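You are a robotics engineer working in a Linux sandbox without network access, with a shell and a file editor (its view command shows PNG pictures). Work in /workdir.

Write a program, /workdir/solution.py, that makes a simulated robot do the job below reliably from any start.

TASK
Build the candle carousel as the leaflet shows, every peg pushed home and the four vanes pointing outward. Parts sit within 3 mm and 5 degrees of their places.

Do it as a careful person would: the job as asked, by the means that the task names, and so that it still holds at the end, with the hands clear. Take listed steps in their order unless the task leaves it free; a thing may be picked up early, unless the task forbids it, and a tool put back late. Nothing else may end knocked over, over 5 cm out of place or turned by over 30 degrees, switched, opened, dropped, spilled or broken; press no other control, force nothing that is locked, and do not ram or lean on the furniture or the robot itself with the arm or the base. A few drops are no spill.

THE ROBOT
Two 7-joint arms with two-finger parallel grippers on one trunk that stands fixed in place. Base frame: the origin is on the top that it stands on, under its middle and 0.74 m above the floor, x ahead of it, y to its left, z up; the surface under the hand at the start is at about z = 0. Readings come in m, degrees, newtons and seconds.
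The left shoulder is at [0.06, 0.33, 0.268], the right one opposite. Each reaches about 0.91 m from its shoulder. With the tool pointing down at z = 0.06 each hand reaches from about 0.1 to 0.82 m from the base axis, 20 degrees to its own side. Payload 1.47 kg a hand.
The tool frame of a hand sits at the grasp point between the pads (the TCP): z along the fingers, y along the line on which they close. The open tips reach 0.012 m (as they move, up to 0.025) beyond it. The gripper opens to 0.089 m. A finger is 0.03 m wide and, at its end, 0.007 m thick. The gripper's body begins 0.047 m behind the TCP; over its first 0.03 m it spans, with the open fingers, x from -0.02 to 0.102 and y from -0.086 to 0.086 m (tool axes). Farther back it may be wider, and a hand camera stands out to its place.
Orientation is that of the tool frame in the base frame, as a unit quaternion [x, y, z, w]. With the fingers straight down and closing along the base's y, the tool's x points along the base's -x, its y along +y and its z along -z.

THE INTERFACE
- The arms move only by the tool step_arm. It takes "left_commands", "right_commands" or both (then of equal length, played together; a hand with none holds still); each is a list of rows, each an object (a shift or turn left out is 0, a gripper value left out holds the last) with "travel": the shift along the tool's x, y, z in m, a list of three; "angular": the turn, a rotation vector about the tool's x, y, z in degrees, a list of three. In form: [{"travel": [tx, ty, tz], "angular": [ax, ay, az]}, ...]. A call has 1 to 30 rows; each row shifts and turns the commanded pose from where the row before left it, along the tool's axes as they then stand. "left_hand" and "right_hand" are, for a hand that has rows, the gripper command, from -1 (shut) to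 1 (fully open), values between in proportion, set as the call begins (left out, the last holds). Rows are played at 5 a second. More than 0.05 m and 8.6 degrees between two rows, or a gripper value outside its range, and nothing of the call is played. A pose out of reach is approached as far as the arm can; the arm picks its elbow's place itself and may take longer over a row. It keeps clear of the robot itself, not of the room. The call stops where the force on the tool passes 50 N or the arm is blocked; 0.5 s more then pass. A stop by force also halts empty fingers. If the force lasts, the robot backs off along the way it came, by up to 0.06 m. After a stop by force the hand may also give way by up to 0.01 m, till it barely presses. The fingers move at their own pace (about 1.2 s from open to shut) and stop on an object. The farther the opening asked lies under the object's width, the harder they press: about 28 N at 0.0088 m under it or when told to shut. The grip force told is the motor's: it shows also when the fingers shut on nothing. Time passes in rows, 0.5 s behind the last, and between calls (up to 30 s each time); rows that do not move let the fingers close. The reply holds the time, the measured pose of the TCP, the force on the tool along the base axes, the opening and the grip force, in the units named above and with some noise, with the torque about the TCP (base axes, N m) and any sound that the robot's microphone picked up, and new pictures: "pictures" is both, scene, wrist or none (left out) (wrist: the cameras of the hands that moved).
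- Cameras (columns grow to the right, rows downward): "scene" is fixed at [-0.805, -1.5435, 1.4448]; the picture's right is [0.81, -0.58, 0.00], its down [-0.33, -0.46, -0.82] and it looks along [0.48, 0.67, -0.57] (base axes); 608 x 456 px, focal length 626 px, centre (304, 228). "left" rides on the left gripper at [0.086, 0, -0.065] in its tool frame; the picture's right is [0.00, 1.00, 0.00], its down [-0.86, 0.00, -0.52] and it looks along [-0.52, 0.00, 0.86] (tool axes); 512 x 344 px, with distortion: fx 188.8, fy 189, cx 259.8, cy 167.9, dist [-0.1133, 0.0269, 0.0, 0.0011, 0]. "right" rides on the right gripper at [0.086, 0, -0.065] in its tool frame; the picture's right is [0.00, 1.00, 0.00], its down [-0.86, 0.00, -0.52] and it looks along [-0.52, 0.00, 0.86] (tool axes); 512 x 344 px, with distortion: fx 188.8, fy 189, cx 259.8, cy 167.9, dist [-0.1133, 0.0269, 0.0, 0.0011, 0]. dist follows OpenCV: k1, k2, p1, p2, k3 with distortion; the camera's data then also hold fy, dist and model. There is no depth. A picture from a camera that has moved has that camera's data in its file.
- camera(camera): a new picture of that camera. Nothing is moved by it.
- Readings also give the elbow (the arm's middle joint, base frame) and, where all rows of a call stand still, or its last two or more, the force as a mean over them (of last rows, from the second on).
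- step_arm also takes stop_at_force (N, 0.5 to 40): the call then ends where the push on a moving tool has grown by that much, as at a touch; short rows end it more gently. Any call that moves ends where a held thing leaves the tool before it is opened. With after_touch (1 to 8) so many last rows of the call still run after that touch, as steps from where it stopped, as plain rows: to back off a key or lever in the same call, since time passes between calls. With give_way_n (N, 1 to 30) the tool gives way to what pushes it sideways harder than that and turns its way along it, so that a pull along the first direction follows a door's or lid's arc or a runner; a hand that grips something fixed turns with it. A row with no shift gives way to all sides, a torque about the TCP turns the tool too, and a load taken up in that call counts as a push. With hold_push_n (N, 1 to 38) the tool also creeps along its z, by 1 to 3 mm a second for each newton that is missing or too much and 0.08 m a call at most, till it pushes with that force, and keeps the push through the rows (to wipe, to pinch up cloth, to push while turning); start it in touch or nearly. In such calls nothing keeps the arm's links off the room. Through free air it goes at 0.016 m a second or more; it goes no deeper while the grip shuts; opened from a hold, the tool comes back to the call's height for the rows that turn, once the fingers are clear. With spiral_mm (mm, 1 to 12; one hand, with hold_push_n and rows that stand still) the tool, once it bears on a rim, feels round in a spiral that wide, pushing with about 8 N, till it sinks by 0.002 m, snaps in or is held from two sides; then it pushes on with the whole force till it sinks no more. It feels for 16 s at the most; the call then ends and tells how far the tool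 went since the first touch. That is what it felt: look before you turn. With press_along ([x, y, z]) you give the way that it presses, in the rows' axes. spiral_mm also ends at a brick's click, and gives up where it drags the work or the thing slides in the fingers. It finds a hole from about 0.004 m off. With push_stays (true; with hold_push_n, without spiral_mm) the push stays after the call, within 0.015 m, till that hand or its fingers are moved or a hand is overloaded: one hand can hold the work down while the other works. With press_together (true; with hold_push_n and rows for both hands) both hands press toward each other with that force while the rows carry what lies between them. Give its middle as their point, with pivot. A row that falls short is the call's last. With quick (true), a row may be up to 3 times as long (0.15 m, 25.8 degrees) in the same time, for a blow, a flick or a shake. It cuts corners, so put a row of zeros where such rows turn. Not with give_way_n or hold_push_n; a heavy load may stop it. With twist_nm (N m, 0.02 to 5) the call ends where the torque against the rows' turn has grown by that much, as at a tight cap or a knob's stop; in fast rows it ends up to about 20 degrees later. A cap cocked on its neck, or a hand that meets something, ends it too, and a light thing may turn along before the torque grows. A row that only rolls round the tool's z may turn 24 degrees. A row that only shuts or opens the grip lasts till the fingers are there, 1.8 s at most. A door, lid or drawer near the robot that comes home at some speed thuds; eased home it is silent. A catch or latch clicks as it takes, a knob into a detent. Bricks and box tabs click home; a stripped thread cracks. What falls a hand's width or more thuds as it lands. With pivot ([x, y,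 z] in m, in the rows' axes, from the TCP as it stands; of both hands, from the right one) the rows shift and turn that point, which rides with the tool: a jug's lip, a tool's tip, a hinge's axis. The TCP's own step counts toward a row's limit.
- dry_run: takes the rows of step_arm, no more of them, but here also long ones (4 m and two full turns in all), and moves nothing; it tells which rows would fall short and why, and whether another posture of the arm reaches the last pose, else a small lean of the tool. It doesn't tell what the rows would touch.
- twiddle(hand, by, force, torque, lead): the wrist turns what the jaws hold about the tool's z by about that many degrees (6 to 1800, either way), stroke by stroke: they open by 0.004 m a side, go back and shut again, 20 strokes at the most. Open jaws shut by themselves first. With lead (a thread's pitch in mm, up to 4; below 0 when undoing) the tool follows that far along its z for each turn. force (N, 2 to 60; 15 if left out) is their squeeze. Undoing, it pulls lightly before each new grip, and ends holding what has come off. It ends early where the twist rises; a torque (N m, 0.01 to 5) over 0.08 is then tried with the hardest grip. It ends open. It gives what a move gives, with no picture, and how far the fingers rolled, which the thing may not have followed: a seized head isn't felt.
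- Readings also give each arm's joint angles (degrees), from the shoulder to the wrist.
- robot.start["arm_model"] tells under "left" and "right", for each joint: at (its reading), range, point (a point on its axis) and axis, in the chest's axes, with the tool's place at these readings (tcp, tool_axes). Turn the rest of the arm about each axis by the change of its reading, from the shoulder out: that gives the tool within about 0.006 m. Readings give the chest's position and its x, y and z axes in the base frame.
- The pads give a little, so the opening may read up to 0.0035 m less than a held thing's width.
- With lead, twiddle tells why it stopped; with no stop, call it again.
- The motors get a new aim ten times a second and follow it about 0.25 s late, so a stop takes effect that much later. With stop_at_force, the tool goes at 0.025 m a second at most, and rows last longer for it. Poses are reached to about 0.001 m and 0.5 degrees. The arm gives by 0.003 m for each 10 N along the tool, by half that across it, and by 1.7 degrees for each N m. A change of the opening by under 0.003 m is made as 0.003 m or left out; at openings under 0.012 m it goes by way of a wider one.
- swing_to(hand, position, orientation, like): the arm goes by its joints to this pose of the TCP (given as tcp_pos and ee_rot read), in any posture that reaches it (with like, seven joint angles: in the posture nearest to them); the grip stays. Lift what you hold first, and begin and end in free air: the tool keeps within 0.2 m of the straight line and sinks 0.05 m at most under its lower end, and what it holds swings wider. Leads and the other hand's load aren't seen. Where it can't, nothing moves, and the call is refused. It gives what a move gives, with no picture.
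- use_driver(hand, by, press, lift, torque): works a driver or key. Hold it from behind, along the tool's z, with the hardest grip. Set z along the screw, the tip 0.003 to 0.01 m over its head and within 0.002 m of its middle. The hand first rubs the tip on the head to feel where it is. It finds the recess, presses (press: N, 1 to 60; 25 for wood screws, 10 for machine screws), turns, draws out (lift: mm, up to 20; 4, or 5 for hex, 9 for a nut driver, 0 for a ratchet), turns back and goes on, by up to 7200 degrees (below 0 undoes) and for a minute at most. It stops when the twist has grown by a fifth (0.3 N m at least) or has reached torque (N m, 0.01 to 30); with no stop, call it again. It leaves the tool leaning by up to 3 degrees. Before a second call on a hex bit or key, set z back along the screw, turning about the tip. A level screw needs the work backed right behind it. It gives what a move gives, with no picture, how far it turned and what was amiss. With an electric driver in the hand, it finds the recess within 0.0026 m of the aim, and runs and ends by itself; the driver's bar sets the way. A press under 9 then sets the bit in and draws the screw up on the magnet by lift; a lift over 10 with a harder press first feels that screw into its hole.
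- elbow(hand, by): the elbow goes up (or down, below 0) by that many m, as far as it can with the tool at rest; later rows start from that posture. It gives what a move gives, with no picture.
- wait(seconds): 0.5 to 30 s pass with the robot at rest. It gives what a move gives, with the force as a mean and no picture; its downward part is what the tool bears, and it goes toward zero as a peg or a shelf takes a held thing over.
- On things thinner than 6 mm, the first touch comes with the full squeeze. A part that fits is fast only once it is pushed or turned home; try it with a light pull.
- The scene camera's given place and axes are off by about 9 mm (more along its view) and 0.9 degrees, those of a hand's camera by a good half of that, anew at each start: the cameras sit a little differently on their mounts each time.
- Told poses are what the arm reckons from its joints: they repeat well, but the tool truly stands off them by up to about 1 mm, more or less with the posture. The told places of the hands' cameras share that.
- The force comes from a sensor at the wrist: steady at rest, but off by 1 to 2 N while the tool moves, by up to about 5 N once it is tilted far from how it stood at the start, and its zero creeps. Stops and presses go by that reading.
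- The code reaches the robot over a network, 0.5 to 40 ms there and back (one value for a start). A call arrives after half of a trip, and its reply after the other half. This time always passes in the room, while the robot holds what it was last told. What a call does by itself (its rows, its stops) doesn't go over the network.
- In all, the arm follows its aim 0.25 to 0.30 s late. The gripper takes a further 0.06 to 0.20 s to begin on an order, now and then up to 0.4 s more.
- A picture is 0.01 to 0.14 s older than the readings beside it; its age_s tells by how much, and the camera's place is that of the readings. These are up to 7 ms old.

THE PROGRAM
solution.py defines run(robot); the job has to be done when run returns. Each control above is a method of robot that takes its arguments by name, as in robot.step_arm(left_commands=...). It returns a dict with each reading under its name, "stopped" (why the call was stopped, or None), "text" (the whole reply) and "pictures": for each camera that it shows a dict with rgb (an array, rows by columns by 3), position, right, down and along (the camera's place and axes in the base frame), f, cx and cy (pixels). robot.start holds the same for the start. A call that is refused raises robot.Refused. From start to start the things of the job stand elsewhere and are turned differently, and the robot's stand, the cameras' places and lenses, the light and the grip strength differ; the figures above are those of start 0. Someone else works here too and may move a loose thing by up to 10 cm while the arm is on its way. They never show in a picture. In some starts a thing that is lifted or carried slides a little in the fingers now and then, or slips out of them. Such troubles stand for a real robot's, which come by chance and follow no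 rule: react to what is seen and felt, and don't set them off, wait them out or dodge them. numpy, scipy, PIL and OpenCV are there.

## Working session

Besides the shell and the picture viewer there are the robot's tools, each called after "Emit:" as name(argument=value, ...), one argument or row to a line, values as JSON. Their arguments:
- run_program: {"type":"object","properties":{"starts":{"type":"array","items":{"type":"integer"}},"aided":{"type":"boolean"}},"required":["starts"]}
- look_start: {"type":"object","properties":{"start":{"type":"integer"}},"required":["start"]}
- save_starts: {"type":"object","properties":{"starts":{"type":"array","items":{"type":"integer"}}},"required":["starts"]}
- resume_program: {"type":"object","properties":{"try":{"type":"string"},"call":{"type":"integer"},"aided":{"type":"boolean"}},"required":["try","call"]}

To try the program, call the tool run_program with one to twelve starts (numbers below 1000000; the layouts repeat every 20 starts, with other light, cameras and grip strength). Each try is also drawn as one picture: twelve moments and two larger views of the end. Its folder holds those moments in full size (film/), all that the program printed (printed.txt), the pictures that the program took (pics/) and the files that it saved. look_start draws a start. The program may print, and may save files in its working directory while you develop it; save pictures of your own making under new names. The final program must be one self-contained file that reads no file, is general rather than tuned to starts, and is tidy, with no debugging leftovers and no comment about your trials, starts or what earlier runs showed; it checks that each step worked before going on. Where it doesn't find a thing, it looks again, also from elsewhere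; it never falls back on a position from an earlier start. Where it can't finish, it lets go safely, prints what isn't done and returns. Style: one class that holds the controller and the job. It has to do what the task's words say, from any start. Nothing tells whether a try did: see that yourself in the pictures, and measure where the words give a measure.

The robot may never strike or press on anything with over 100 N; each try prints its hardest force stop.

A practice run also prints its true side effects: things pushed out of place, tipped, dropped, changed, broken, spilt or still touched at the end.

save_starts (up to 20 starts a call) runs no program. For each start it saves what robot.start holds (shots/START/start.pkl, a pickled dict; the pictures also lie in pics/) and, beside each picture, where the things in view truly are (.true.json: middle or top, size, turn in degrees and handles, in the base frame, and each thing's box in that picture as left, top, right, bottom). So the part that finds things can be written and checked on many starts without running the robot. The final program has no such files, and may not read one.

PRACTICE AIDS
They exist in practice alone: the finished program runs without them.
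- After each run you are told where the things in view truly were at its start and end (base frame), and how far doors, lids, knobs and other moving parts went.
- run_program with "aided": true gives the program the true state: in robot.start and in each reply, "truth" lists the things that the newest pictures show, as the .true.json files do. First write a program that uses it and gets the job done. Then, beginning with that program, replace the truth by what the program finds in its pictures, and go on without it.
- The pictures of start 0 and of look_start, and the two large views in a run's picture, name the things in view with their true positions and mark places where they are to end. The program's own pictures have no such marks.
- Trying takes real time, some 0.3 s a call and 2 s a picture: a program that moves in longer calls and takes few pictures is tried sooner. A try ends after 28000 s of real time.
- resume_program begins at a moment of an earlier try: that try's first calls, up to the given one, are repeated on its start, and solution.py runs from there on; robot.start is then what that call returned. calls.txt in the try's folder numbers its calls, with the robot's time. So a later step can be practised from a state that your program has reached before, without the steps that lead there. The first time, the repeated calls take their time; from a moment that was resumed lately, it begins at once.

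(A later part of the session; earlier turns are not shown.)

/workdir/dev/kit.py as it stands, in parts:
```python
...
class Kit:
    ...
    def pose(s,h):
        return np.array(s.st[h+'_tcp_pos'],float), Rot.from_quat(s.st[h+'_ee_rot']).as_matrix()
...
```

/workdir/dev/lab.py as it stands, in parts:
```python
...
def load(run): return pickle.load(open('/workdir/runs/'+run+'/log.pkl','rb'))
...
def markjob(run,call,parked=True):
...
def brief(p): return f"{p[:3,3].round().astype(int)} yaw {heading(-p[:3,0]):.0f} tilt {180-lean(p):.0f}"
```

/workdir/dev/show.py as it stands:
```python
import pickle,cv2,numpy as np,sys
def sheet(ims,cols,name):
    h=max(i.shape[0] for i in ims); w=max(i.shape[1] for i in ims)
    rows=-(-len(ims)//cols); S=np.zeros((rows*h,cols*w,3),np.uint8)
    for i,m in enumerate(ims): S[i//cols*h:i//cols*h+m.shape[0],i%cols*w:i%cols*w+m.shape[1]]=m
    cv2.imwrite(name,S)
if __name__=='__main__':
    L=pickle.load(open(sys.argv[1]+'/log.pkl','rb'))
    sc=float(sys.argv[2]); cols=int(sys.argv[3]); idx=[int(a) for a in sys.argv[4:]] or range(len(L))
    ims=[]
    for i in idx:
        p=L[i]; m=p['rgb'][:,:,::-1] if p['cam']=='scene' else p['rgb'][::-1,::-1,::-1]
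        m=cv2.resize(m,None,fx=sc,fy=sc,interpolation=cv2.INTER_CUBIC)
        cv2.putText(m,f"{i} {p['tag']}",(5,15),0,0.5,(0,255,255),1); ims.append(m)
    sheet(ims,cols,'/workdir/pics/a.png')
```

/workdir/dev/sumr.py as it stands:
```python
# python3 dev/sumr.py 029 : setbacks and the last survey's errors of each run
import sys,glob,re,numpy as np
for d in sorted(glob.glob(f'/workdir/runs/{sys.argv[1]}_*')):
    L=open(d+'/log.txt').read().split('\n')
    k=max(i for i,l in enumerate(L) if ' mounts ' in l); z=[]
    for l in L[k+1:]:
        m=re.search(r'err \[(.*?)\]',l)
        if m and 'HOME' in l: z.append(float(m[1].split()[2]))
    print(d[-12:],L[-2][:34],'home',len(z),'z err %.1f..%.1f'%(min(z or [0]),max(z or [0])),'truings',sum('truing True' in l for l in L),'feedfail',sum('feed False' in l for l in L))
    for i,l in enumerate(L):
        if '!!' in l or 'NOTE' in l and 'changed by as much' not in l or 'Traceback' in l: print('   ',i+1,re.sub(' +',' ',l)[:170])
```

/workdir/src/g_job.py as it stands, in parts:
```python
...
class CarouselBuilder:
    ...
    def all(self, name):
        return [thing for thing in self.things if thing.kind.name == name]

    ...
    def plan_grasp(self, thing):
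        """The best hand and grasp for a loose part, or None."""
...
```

```bash
cd /workdir; python3 dev/sumr.py 029; echo; n=$(grep -n '!!' runs/029_start340/log.txt | head -1 | cut -d: -f1); sed -n "$((n-14)),$((n+32))p" runs/029_start340/log.txt | cut -c1-260 | grep -v "candle\|pillar\| look .*270\]"
```

```text
029_start340 1650.9 257.3  end calls 1103 views home 12 z err 0.4..1.9 truings 0 feedfail 0
    243 1012.2 103.4 NOTE stopped in row 5 (right hand): the held thing left the tool; the commanded pose is now the measured one
    245 1012.2 103.4 !! pick RuntimeError('the right arm: stopped in row 5 (right hand): the held thing left the tool; the commanded pose is now the measured one')
    273 1089.1 124.9 !! pick RuntimeError('no vane is in sight that a hand can take')
    301 1160.6 141.6 !! pick RuntimeError('no vane is in sight that a hand can take')
    329 1226.0 156.4 !! pick RuntimeError('no vane is in sight that a hand can take')
    357 1299.5 174.1 !! pick RuntimeError('no vane is in sight that a hand can take')
    385 1370.2 192.3 !! pick RuntimeError('no vane is in sight that a hand can take')
    413 1441.9 207.1 !! pick RuntimeError('no vane is in sight that a hand can take')
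    441 1509.2 222.6 !! pick RuntimeError('no vane is in sight that a hand can take')
    471 1580.7 240.6 !! pick RuntimeError('no vane is in sight that a hand can take')
    499 1650.9 257.3 !! pick RuntimeError('no vane is in sight that a hand can take')
029_start342 1250.4 115.7  end calls 863 views  home 13 z err -0.1..1.4 truings 1 feedfail 0
029_start343 1111.2 113.6  end calls 785 views  home 13 z err -0.0..1.4 truings 0 feedfail 0
029_start344 1942.7 273.0  end calls 1166 views home 3 z err 0.3..1.0 truings 1 feedfail 0
    350 1367.8 158.6 !! pick RuntimeError('no hub is in sight that a hand can take')
    384 1449.9 193.7 !! pick RuntimeError('no yoke is in sight that a hand can take')
    416 1535.3 241.1 !! pick RuntimeError('no spindle is in sight that a hand can take')
    428 1581.3 245.8 !! survey RuntimeError('the base is not in sight')
    440 1642.7 250.4 !! survey RuntimeError('the base is not in sight')
    451 1697.8 255.1 !! survey RuntimeError('the base is not in sight')
    463 1760.6 259.7 !! survey RuntimeError('the base is not in sight')
    474 1817.8 264.3 !! survey RuntimeError('the base is not in sight')
    486 1877.1 268.7 !! survey RuntimeError('the base is not in sight')
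    497 1932.7 272.9 !! survey RuntimeError('the base is not in sight')
029_start345 1262.7 125.6  end calls 868 views  home 13 z err 0.1..1.4 truings 1 feedfail 0
029_start347 1161.1 117.4  end calls 785 views  home 13 z err -0.3..1.4 truings 0 feedfail 0
    163  643.3 72.4 NOTE left hand out of reach, approached as far as the arm can: row 1 (row 1: joint 1 at its end (1 is at the shoulder); short by 0.004 m and 1.0 degrees)
    165  652.1 72.5 NOTE left hand out of reach, approached as far as the arm can: row 2 (row 2: joint 1 at its end (1 is at the shoulder); short by 0.006 m and 0.0 degrees)
    167  652.1 72.5 !! seat RuntimeError('the left hand fell short of its aim')
    168  653.0 72.5 NOTE left hand out of reach, approached as far as the arm can: row 2 (row 2: joint 1 at its end (1 is at the shoulder); short by 0.009 m and 0.0 degrees)
029_start348 1096.5 117.5  end calls 779 views  home 13 z err -0.6..1.1 truings 0 feedfail 0
029_start352 1214.9 135.9  end calls 871 views  home 13 z err -0.0..1.4 truings 0 feedfail 0
029_start356 1125.5 110.2  end calls 771 views  home 13 z err -0.0..1.9 truings 0 feedfail 0
029_start359 1249.8 137.1  end calls 877 views  home 13 z err -0.1..1.6 truings 1 feedfail 0

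 946.8  99.9   seat [293 -46 233] yaw -44 tilt 1 cost 2.3
 953.0 100.0    look 67 right [293 -48 259] yaw -44 tilt 1
 953.0 100.3    load vane [318 -71 232] yaw -44 tilt 1.7 err [ 2.7 -1.2 -0.1] true -44/1.0 sc 0.70 n 40 c 0.98 moved [-0.0  0.0 -0.0 -0.0  0.0  0.0]
 953.0 100.8    sight base [277 -26  28] yaw 90 tilt 0.2 err [ 1.7 -1.3 -0.4] true -90/0.0 sc 0.58 n 138 c 0.92 ; spindle [276 -26 118] yaw -108 tilt 0.7 err [ 1.7 -0.2  0.1] true -123/1.0 sc 0.73 n 43 c 0.86 ; hub [274 -27 194] yaw 46 tilt 1.5 err [ 2.4 -0.5 
 975.5 100.8    feed True [1:0.2,0.0] (-0.1,-0.2,-0.6|0.1,-0.3,2.3) (0.1,-0.7,-0.7|-0.1,-0.3,4.2) (0.2,-0.8,-0.7|0.0,-0.4,2.9)
 981.4 101.0    look 68 right [292 -45 291] yaw -45 tilt 2
 981.4 101.6    sight base [277 -26  28] yaw 90 tilt 0.2 err [ 1.6 -0.7 -0.4] true -90/0.0 sc 0.56 n 134 c 0.92 ; spindle [277 -26 118] yaw -105 tilt 0.2 err [1.7 0.0 0.1] true -123/0.0 sc 0.76 n 37 c 0.86 ; hub [277 -27 193] yaw 46 tilt 1.0 err [ 1.8 -0.8  0.
 981.4 101.8   seated vane [320 -69 203] yaw -45 tilt 2.1 err [ 2.1 -0.2  0.0] true -45/3.0 sc 0.74 n 91 c 0.96
 981.4 101.8  == pick vane call 703
 988.0 102.4   plan ('right', '[  95 -199   39] yaw -138 tilt 46', 'site', [70.0, -10.0, 1.0], 'w', 1.6, 13.6, 'ho', 1, 'cost 51.4') dry 93
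 998.2 102.6     look 69 right [ 132 -221   80] yaw -138 tilt 46
1009.0 103.4    took w 2.3 F [ 0.1 -0.1  0.1]
1012.2 103.4   NOTE stopped in row 5 (right hand): the held thing left the tool; the commanded pose is now the measured one
1012.2 103.4   STOP call 726 right_tcp_pos=[0.094, -0.198, 0.099] right_ee_rot=[0.88, 0.282, -0.247, -0.29] right_ft_force=[0.3, 0.0, -0.3] right_moment=[0.0, 0.05, 0.03] right_gripper_width=0.0 right_joint angles=[58.5, -76.5, -77.6, 180.4, -32.1, 80.0, 13.4]
1012.2 103.4  !! pick RuntimeError('the right arm: stopped in row 5 (right hand): the held thing left the tool; the commanded pose is now the measured one')
1015.7 103.4  survey
1068.2 118.3  mounts [  0.5  -6.5 -13.4  -0.1  -0.3   0.0] [  5.0  -3.2 -12.0   0.1  -0.1  -0.4] told [0.0 0.0 0.0] [0.0 0.0 0.0]
1068.2 118.3     board [291 -25  14] yaw 0 tilt 0.0 err [ 1.3 -0.5  0.0] true -90/0.0 sc 0.83 n 6140 c -1.00 
1068.2 118.3     base [276 -26  28] yaw 90 tilt 0.1 err [ 1.4 -0.8 -0.3] true -90/0.0 sc 0.64 n 1607 c 0.80 
1068.2 118.3     spindle [276 -26 118] yaw -123 tilt 0.6 err [ 1.3 -0.4  0.5] true -123/0.0 sc 0.76 n 37 c 0.86 HOME
1068.2 118.3     yoke [276 -26 162] yaw 90 tilt 0.6 err [ 1.4 -1.0  1.1] true -90/0.0 sc 0.76 n 160 c 0.96 HOME
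1068.2 118.3     hub [276 -27 193] yaw 46 tilt 0.3 err [ 0.9 -0.8  0.2] true 135/1.0 sc 0.75 n 107 c 0.96 HOME
1068.2 118.3     vane [232  16 205] yaw 135 tilt 2.1 err [ 0.4 -0.1  1.9] true 135/2.0 sc 0.84 n 123 c 0.97 HOME
1068.2 118.3     vane [234 -70 203] yaw -134 tilt 3.2 err [ 1.5 -0.4  0.6] true -135/3.0 sc 0.86 n 172 c 0.96 HOME
1068.2 118.3     vane [319 -70 203] yaw -45 tilt 3.8 err [ 1.2 -0.7  0.1] true -45/3.0 sc 0.74 n 91 c 0.96 HOME
1068.2 118.3     vane [  71 -203   12] yaw -4 tilt 74.1 err [ 1.3 -0.7  0.3] true -5/77.0 sc 0.77 n 324 c 0.97 
1068.2 118.3  == pick vane call 754
1089.1 124.9   plan None dry 109
1089.1 124.9  !! pick RuntimeError('no vane is in sight that a hand can take')
1089.1 124.9  survey
1112.3 125.3   look 80 left [263 199 269] yaw -180 tilt 15
```

```bash
cd /workdir && n=$(grep -n '!!' runs/029_start344/log.txt | head -1 | cut -d: -f1); sed -n "10,12p;$((n-36)),$((n+62))p" runs/029_start344/log.txt | cut -c1-200 | grep -v " look .*2[67].\]\| dry "
```

```text
  51.0  39.3  mounts [-1.9  3.4 -3.1 -0.5  0.0  0.4] [-0.0  0.1 -4.6  0.2 -0.2  0.8] told [0.0 0.0 0.0] [0.0 0.0 0.0]
  51.0  39.3     board [340  26  14] yaw -0 tilt 0.0 err [0.5 0.6 0.0] true -90/0.0 sc 0.72 n 6249 c -1.00 
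  51.0  39.3     base [325  26  28] yaw -90 tilt 0.1 err [ 0.4  0.6 -0.4] true -90/0.0 sc 0.74 n 3068 c 0.89 
1243.3 128.2  == true call 892
1278.5 132.3    took w 58.0 F [ 0.8 -0.7 -0.3]
1285.3 132.3  truing True
1285.3 132.3  survey
1335.3 140.5   unconvincing hub [322  26 194] yaw -134 tilt 1.1 err [-2.8  0.7  1.3] true 135/0.0 sc 0.23 n 299 c 0.54
1335.3 140.8   unconvincing vane [277  68 203] yaw 134 tilt 5.6 err [-5.6 -0.1 -0.3] true 135/2.0 sc 0.11 n 555 c 0.78
1335.3 141.1   unconvincing vane [280 -20 203] yaw -135 tilt 3.1 err [-2.9 -1.7  0.2] true -135/2.0 sc 0.35 n 590 c 0.91
1335.3 141.3   unconvincing vane [366 -17 204] yaw -44 tilt 3.9 err [-3.0  1.1  1.4] true -45/3.0 sc 0.27 n 506 c 0.91
1335.3 141.6   unconvincing vane [365  68 206] yaw 41 tilt 2.4 err [-3.3  0.0  2.5] true 45/3.0 sc 0.21 n 474 c 0.79
1335.3 142.2   unconvincing hub [326  26 194] yaw -40 tilt 0.6 err [0.9 0.6 0.8] true 135/0.0 sc 0.31 n 988 c 0.54
1335.3 154.8   unconvincing vane [ 465 -399   23] yaw -178 tilt 19.6 err [  96.1 -381.3 -179.5] true -45/3.0 sc 0.32 n 246 c 0.62
1335.3 156.8   unconvincing vane [ 461 -405   19] yaw -174 tilt 65.5 err [  91.7 -387.4 -184.5] true -45/3.0 sc 0.37 n 239 c 0.65
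1335.3 158.6   unconvincing vane [ 251 -401   31] yaw 169 tilt 95.9 err [ -32.4 -383.1 -172.3] true -135/2.0 sc 0.39 n 165 c 0.68
1335.3 158.6  mounts [-1.9  3.4 -3.1 -0.5  0.0  0.4] [-0.0  0.1 -4.6  0.2 -0.2  0.8] told [0.0 0.0 0.0] [0.0 0.0 0.0]
1335.3 158.6     board [341  26  14] yaw -0 tilt 0.0 err [0.6 0.5 0.0] true -90/0.0 sc 0.81 n 6167 c -1.00 
1335.3 158.6     base [326  25  28] yaw -90 tilt 0.1 err [ 0.7  0.5 -0.0] true -90/0.0 sc 0.66 n 1657 c 0.78 
1335.3 158.6     spindle [325  25 119] yaw -121 tilt 0.9 err [-0.0  0.2  0.6] true -121/0.0 sc 0.47 n 31 c 0.89 HOME
1335.3 158.6     pillar [325 -24  99] yaw 0 tilt 0.3 err [0.3 0.7 0.7] true -90/0.0 sc 0.83 n 82 c 0.98 HOME
1335.3 158.6     pillar [325  76  99] yaw 90 tilt 0.8 err [0.3 0.8 0.8] true -1/0.0 sc 0.78 n 106 c 0.96 HOME
1335.3 158.6     yoke [326  25 162] yaw -90 tilt 0.6 err [0.8 0.3 1.1] true 90/0.0 sc 0.82 n 148 c 0.94 HOME
1335.3 158.6     candle [273 -18  66] yaw 105 tilt 0.2 err [0.4 1.2 0.4] true 15/0.0 sc 0.00 n 0 c 0.89 HOME
1335.3 158.6     candle [378  69  67] yaw 120 tilt 0.2 err [ 1.0 -0.2  0.6] true 30/0.0 sc 0.00 n 0 c 0.91 HOME
1335.3 158.6     candle [273  69  67] yaw -150 tilt 0.2 err [0.4 1.1 0.7] true 120/0.0 sc 0.90 n 19 c 0.92 HOME
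1335.3 158.6     candle [378 -18  66] yaw 30 tilt 0.7 err [0.8 0.7 0.4] true -59/0.0 sc 0.89 n 18 c 0.92 HOME
1335.3 158.6     vane [276 -18 202] yaw -134 tilt 4.7 err [-6.5 -0.2 -1.1] true -135/2.0 sc 0.88 n 126 c 0.93 
1335.3 158.6  == pick hub call 943
1367.8 158.6  !! pick RuntimeError('no hub is in sight that a hand can take')
1367.8 158.6  survey
1413.0 165.2   unconvincing candle [273 -18  66] yaw 105 tilt 0.1 err [0.3 1.0 0.2] true 15/0.0 sc 0.53 n 107 c 0.47
1413.0 165.3   unconvincing candle [378  69  67] yaw 120 tilt 0.2 err [ 1.0 -0.2  0.7] true 30/0.0 sc 0.62 n 82 c 0.55
1413.0 166.7   unconvincing yoke [325  25 162] yaw -90 tilt 0.3 err [0.4 0.4 1.0] true 90/0.0 sc 0.48 n 466 c 0.41
1413.0 167.4   unconvincing candle [378  69  66] yaw -90 tilt 0.5 err [ 1.0 -0.2  0.1] true 30/0.0 sc 0.62 n 83 c 0.53
1413.0 167.7   unconvincing candle [273 -18  66] yaw -90 tilt 0.7 err [ 0.3  1.1 -0.5] true 15/0.0 sc 0.52 n 104 c 0.47
1413.0 168.1   unconvincing hub [326  25 194] yaw -40 tilt 0.6 err [1.0 0.5 0.7] true 135/0.0 sc 0.36 n 608 c 0.60
1413.0 186.2   unconvincing vane [456  53   4] yaw 131 tilt 24.1 err [  87.8  -15.3 -198.5] true 45/3.0 sc 0.01 n 7 c 0.43
1413.0 193.3   unconvincing candle [241 443  46] yaw -156 tilt 107.8 err [-32.4 375.2 -19.6] true 120/0.0 sc 0.32 n 51 c 0.91
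1413.0 193.4   unconvincing candle [273 447  58] yaw -105 tilt 2.5 err [ -0.4 378.7  -7.8] true 120/0.0 sc 0.29 n 83 c 0.77
1413.0 193.5   unconvincing candle [222 445  45] yaw -154 tilt 70.4 err [-51.1 376.6 -20.9] true 120/0.0 sc 0.28 n 62 c 0.80
1413.0 193.6   unconvincing candle [ 98 446  57] yaw -165 tilt 4.6 err [-175.0  378.3   -9.2] true 120/0.0 sc 0.17 n 100 c 0.75
1413.0 193.7   unconvincing candle [124 437  44] yaw -75 tilt 79.3 err [-148.8  369.0  -22.5] true 120/0.0 sc 0.19 n 106 c 0.68
1413.0 193.7  mounts [-1.9  3.4 -3.1 -0.5  0.0  0.4] [-0.0  0.1 -4.6  0.2 -0.2  0.8] told [0.0 0.0 0.0] [0.0 0.0 0.0]
1413.0 193.7     board [341  25  14] yaw -0 tilt 0.0 err [0.6 0.4 0.0] true -90/0.0 sc 0.80 n 6215 c -1.00 
1413.0 193.7     base [326  25  28] yaw -90 tilt 0.2 err [ 0.6  0.3 -0.3] true -90/0.0 sc 0.56 n 1921 c 0.72 
1413.0 193.7     spindle [326  26 119] yaw -121 tilt 0.3 err [0.9 0.6 0.6] true -121/0.0 sc 0.47 n 31 c 0.89 HOME
1413.0 193.7     pillar [325 -25  99] yaw 0 tilt 0.2 err [0.4 0.4 0.7] true -90/0.0 sc 0.83 n 82 c 0.98 HOME
1413.0 193.7     pillar [325  75  99] yaw 90 tilt 0.5 err [0.5 0.3 0.9] true -1/0.0 sc 0.78 n 106 c 0.96 HOME
1413.0 193.7     candle [273  69  67] yaw -150 tilt 0.2 err [0.3 1.1 0.6] true 120/0.0 sc 0.90 n 19 c 0.92 HOME
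1413.0 193.7     candle [378 -18  66] yaw 30 tilt 0.8 err [0.9 0.6 0.5] true -59/0.0 sc 0.89 n 18 c 0.92 HOME
1413.0 193.7     vane [284 -17 204] yaw -135 tilt 2.6 err [0.5 0.8 0.7] true -135/2.0 sc 0.88 n 126 c 0.93 
1413.0 193.7     candle [273 -18  60] yaw 18 tilt 179.7 err [ 0.4  0.8 -5.9] true 15/0.0 sc 0.67 n 111 c 0.55 
1413.0 193.7  == pick yoke call 967
1449.9 193.7  !! pick RuntimeError('no yoke is in sight that a hand can take')
1449.9 193.7  survey
1498.0 199.9   unconvincing spindle [326  26 119] yaw -121 tilt 0.5 err [1.1 0.8 0.7] true -121/0.0 sc 0.38 n 605 c 0.52
1498.0 202.7   unconvincing spindle [326  26 119] yaw -121 tilt 0.5 err [1.1 0.9 0.5] true -121/0.0 sc 0.32 n 754 c 0.50
1498.0 203.0   unconvincing pillar [366 241  82] yaw -0 tilt 0.3 err [ 40.9 165.7 -16.1] true -1/0.0 sc 0.09 n 209 c 0.45
1498.0 203.3   unconvincing pillar [365 295  82] yaw -0 tilt 1.3 err [ 39.9 219.8 -16.2] true -1/0.0 sc 0.12 n 171 c 0.51
1498.0 204.3   unconvincing pillar [325 -24  98] yaw -90 tilt 0.1 err [0.5 1.0 0.2] true -90/0.0 sc 0.39 n 318 c 0.42
1498.0 204.7   unconvincing yoke [326  25 162] yaw -90 tilt 1.8 err [0.7 0.3 0.9] true 90/0.0 sc 0.46 n 659 c 0.47
1498.0 205.8   unconvincing hub [326  26 194] yaw -40 tilt 0.5 err [0.9 0.7 1.0] true 135/0.0 sc 0.35 n 834 c 0.59
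1498.0 222.1   unconvincing spindle [326  26 119] yaw -1 tilt 1.0 err [1.1 1.4 0.7] true -121/0.0 sc 0.32 n 757 c 0.50
1498.0 222.9   unconvincing spindle [354 -28  16] yaw 44 tilt 99.9 err [  28.8  -52.8 -102.1] true -121/0.0 sc 0.22 n 196 c 0.61
1498.0 233.0   unconvincing vane [ 246 -405   23] yaw -17 tilt 105.0 err [ -37.2 -386.7 -179.7] true -135/2.0 sc 0.29 n 258 c 0.58
1498.0 240.4   unconvincing pillar [ 423 -396   36] yaw 21 tilt 74.1 err [  97.5 -371.3  -61.9] true -90/0.0 sc 0.38 n 283 c 0.57
1498.0 240.8   unconvincing pillar [325  16  35] yaw 90 tilt 78.2 err [  0.0  40.9 -63.2] true -90/0.0 sc 0.27 n 204 c 0.69
1498.0 241.1  mounts [-1.9  3.4 -3.1 -0.5  0.0  0.4] [-0.0  0.1 -4.6  0.2 -0.2  0.8] told [0.0 0.0 0.0] [0.0 0.0 0.0]
1498.0 241.1     board [341  25  14] yaw -0 tilt 0.0 err [ 0.6  0.4 -0.0] true -90/0.0 sc 0.74 n 6585 c -1.00 
1498.0 241.1     base [326  25  28] yaw -90 tilt 0.2 err [ 0.6  0.4 -0.1] true -90/0.0 sc 0.55 n 2213 c 0.63 
1498.0 241.1     candle [273  69  67] yaw -150 tilt 0.1 err [0.4 1.2 1.0] true 120/0.0 sc 0.90 n 19 c 0.92 HOME
1498.0 241.1     candle [378 -19  67] yaw 30 tilt 1.1 err [0.8 0.4 0.7] true -59/0.0 sc 0.89 n 18 c 0.92 HOME
1498.0 241.1     vane [284 -17 204] yaw -135 tilt 2.3 err [0.5 0.6 1.0] true -135/2.0 sc 0.88 n 126 c 0.93 
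1498.0 241.1     candle [273 -18  60] yaw 18 tilt 179.3 err [ 0.4  1.2 -6.0] true 15/0.0 sc 0.67 n 111 c 0.55 
```

```bash
cd /workdir && sed -n 266,273p runs/029_start340/log.txt | cut -c1-250; grep -n " dry " runs/029_start340/log.txt | tail -5 | cut -c1-250; cd dev && cat > g4.py <<'E'
from lab import *
import lab,collections
j=markjob(sys.argv[1],int(sys.argv[2])); t=[x for x in j.all('vane') if not x.home][0]
print(t.pose.round(2))
_c=lab.cheapest
def ch(options,*tests,patience=4000):
    if patience<6000: return _c(options,*tests,patience=patience)
    cnt=collections.Counter(); ok=[]
    for o in options:
        k=0
        for f in tests:
            r=f(o)
            if r is None: break
            o.cost+=r; k+=1
        cnt[o.hand.name,tuple(o.grasp.site.round().astype(int).tolist()),o.grasp.width,k]+=1
        if k: ok.append((k,o))
    for k in sorted(cnt): print(k,cnt[k])
    for k,o in sorted(ok,key=lambda x:(-x[0],x[1].cost))[:40]: print(k,o.hand.name,brief(o.pose),o.grasp.site.round(),o.grasp.handovers,o.opening,'%.0f'%o.cost)
lab.cheapest=ch
j.plan_grasp(t)
E
timeout 500 python3 g4.py 029_start340 754
```

```text
1068.2 118.3     hub [276 -27 193] yaw 46 tilt 0.3 err [ 0.9 -0.8  0.2] true 135/1.0 sc 0.75 n 107 c 0.96 HOME
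1068.2 118.3     vane [232  16 205] yaw 135 tilt 2.1 err [ 0.4 -0.1  1.9] true 135/2.0 sc 0.84 n 123 c 0.97 HOME
1068.2 118.3     vane [234 -70 203] yaw -134 tilt 3.2 err [ 1.5 -0.4  0.6] true -135/3.0 sc 0.86 n 172 c 0.96 HOME
1068.2 118.3     vane [319 -70 203] yaw -45 tilt 3.8 err [ 1.2 -0.7  0.1] true -45/3.0 sc 0.74 n 91 c 0.96 HOME
1068.2 118.3     vane [  71 -203   12] yaw -4 tilt 74.1 err [ 1.3 -0.7  0.3] true -5/77.0 sc 0.77 n 324 c 0.97 
1068.2 118.3  == pick vane call 754
1089.1 124.9   plan None dry 109
1089.1 124.9  !! pick RuntimeError('no vane is in sight that a hand can take')
384:1370.2 192.3   plan None dry 174
412:1441.9 207.1   plan None dry 191
440:1509.2 222.6   plan None dry 208
470:1580.7 240.6   plan None dry 226
498:1650.9 257.3   plan None dry 243
[[   0.99    0.13    0.04   29.11]
 [  -0.08    0.27    0.96 -200.88]
 [   0.11   -0.96    0.27    6.99]
 [   0.      0.      0.      1.  ]]
('left', (20, 0, 6), 11.2, 0) 31
('left', (20, 0, 6), 11.2, 2) 1
('left', (70, -10, 1), 1.6, 0) 40
('right', (20, 0, 6), 11.2, 0) 31
('right', (20, 0, 6), 11.2, 1) 1
('right', (70, -10, 1), 1.6, 0) 40
2 left [  36 -203   33] yaw 158 tilt 54 [20.  0.  6.] 2 23.2 84
1 right [  36 -203   33] yaw 158 tilt 54 [20.  0.  6.] 2 23.2 106
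```

```bash
cd /workdir && grep -n -B6 -A22 "base is not where" runs/021_start200/log.txt | grep "base" | cut -c1-200; sed -n 158,170p runs/029_start347/log.txt | cut -c1-300; ls runs/029_start340/film | head -20
```

```text
417-1360.2 108.3    sight base [275 -24  28] yaw 90 tilt 0.2 err [-0.0  1.2  0.2] true -90/0.0 sc 0.46 n 93 c 0.79 ; spindle [267 -24 118] yaw -120 tilt 5.4 err [-8.5  0.7  0.3] true -121/0.0 sc 0.12 
422:1392.1 110.0    !! sight_carousel RuntimeError('the base is not where it was')
432-1420.5 125.5     base [275 -24  28] yaw 90 tilt 0.4 err [-0.2  1.3  0.2] true -90/0.0 sc 0.66 n 741 c 0.83 
 613.1  71.0   load candle [279 300 109] yaw -0 tilt 0.5 err [-0.6 -0.4 -0.1] true -90/0.0 sc 0.60 n 49 c 0.82 moved [-0.0 -0.0 -0.0  0.0 -0.0 -0.0]
 613.1  71.3   seat [282 -60 100] yaw 70 tilt 15 cost 0.7
 622.3  71.6    look 46 left [283 -60 127] yaw 70 tilt 15
 622.3  72.1    load candle [285 -55  93] yaw -80 tilt 0.3 err [0.7 0.5 0.6] true -170/1.0 sc 0.82 n 47 c 0.86 moved [-0.1 -0.0 -0.0  0.1 -0.0 -0.0]
 622.3  72.4    sight base [276  12  28] yaw 145 tilt 0.1 err [ 0.4 -1.1  0.1] true -35/0.0 sc 0.70 n 348 c 0.92 ; spindle [276  12 119] yaw -125 tilt 0.5 err [-0.4 -1.2  0.6] true -125/0.0 sc 0.79 n 89 c 0.87
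 643.3  72.4     NOTE left hand out of reach, approached as far as the arm can: row 1 (row 1: joint 1 at its end (1 is at the shoulder); short by 0.004 m and 1.0 degrees)
 650.1  72.5    feed True [0:-0.4,0.5] (-0.7,1.5,13.4|-0.4,-0.1,2.0) [1:-0.9,-0.0] (-1.2,0.7,9.4|-1.7,-2.1,1.1) (-1.4,0.7,5.1|-0.9,-2.1,1.2) (-1.4,0.8,5.1|-0.8,-2.3,1.0) (-1.3,0.8,3.0|-0.4,-1.0,0.6) (-1.2,0.8,-0.5|-0.5,-0.7,2.4) (-1.3,0.8,-0.5|-1.6,-0.8,5.3)
 652.1  72.5    NOTE left hand out of reach, approached as far as the arm can: row 2 (row 2: joint 1 at its end (1 is at the shoulder); short by 0.006 m and 0.0 degrees)
 652.1  72.5    residual [51.3  0.2]
 652.1  72.5   !! seat RuntimeError('the left hand fell short of its aim')
 653.0  72.5  NOTE left hand out of reach, approached as far as the arm can: row 2 (row 2: joint 1 at its end (1 is at the shoulder); short by 0.009 m and 0.0 degrees)
 653.0  72.5  residual [48.0  0.8]
 656.2  72.5  survey
00_0s.png
01_46s.png
02_103s.png
03_165s.png
04_259s.png
05_397s.png
06_546s.png
07_747s.png
08_923s.png
09_1144s.png
10_1340s.png
11_1656s.png
```

```bash
cd /workdir && ls runs/029_start347 && sed -n '440,442p' runs/029_start347/calls.txt | cut -c1-300; grep -h "out of reach" runs/02[1-9]_*/log.txt | cut -c14-200 | sed 's/short by.*//; s/row [0-9]*//g' | sort | uniq -c; grep -l "out of reach" runs/02[1-9]_*/log.txt; python3 - <<'E'
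import pickle
s=pickle.load(open('/workdir/shots/300/start.pkl','rb'))
for j in s['arm_model']['left']['joints'] if isinstance(s['arm_model']['left'],dict) and 'joints' in s['arm_model']['left'] else [s['arm_model']['left']]: print(j)
E
grep -h " dry " runs/029_*/log.txt | grep -v plan | cut -c14-260 | sed 's/[0-9.]\+//g' | sort | uniq -c | sort -rn | head -8
```

```text
calls.txt
film
film.png
log.txt
pics
printed.txt
solution.py
views.pkl
440 651.1 s step_arm
441 652.1 s step_arm
442 653.0 s step_arm
      1     NOTE left hand out of reach, approached as far as the arm can:  (: joint 1 at its end (1 is at the shoulder); 
      1    NOTE left hand out of reach, approached as far as the arm can:  (: joint 1 at its end (1 is at the shoulder); 
      1   NOTE left hand out of reach, approached as far as the arm can:  (: joint 1 at its end (1 is at the shoulder); 
      1  NOTE left hand out of reach, approached as far as the arm can:  (: joint 1 at its end (1 is at the shoulder); 
      1  NOTE right hand out of reach, approached as far as the arm can:  (: the arm would meet the robot's body; 
runs/021_start200/log.txt
runs/028_start338/log.txt
runs/029_start347/log.txt
{'at': [60.74, -21.02, -21.66, 117.74, -7.68, 82.01, -138.54], 'range': [[-175.0, 175.0], [-116.0, 118.0], [-175.0, 175.0], [-3.0, 181.0], [-175.0, 175.0], [-95.0, 178.0], [-175.0, 175.0]], 'point': [[0.06, 0.33, 0.0], [0.06, 0.33, 0.0], [0.0086, 0.4217, 0.2735], [0.0478, 0.3914, 0.291], [0.3168, 0.1674, 0.3193], [0.3168, 0.1674, 0.3193], [0.3737, 0.1171, 0.2223]], 'axis': [[0.0, 0.0, -1.0], [0.8724, 0.4888, 0.0], [0.1753, -0.3129, -0.9335], [0.6424, 0.7549, -0.1324], [-0.7419, 0.6558, 0.1395], [0.6623, 0.7492, 0.0], [0.0004, -0.0003, 1.0]], 'slides': [False, False, False, False, False, False, False], 'tcp':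 [0.3736, 0.1172, 0.0725], 'tool_axes': [[-1.0, 0.0003, 0.0004], [0.0003, 1.0, 0.0003], [-0.0004, 0.0003, -1.0]]}
     12   dry right hand would fall short: row , , ,  (row : the arm would meet the other arm; short by  m and  degrees; another posture of the arm reaches the last pose)
      2    dry right hand would fall short: row , ,  (row : the arm is stretched; short by  m and  degrees; no clear posture reaches the last pose from here; it does with the tool turned by [, -, -] degrees about the bas
      1    dry right hand would fall short: row , , , , ,  (row : the arm is stretched; short by  m and  degrees; no clear posture reaches the last pose from here)
```

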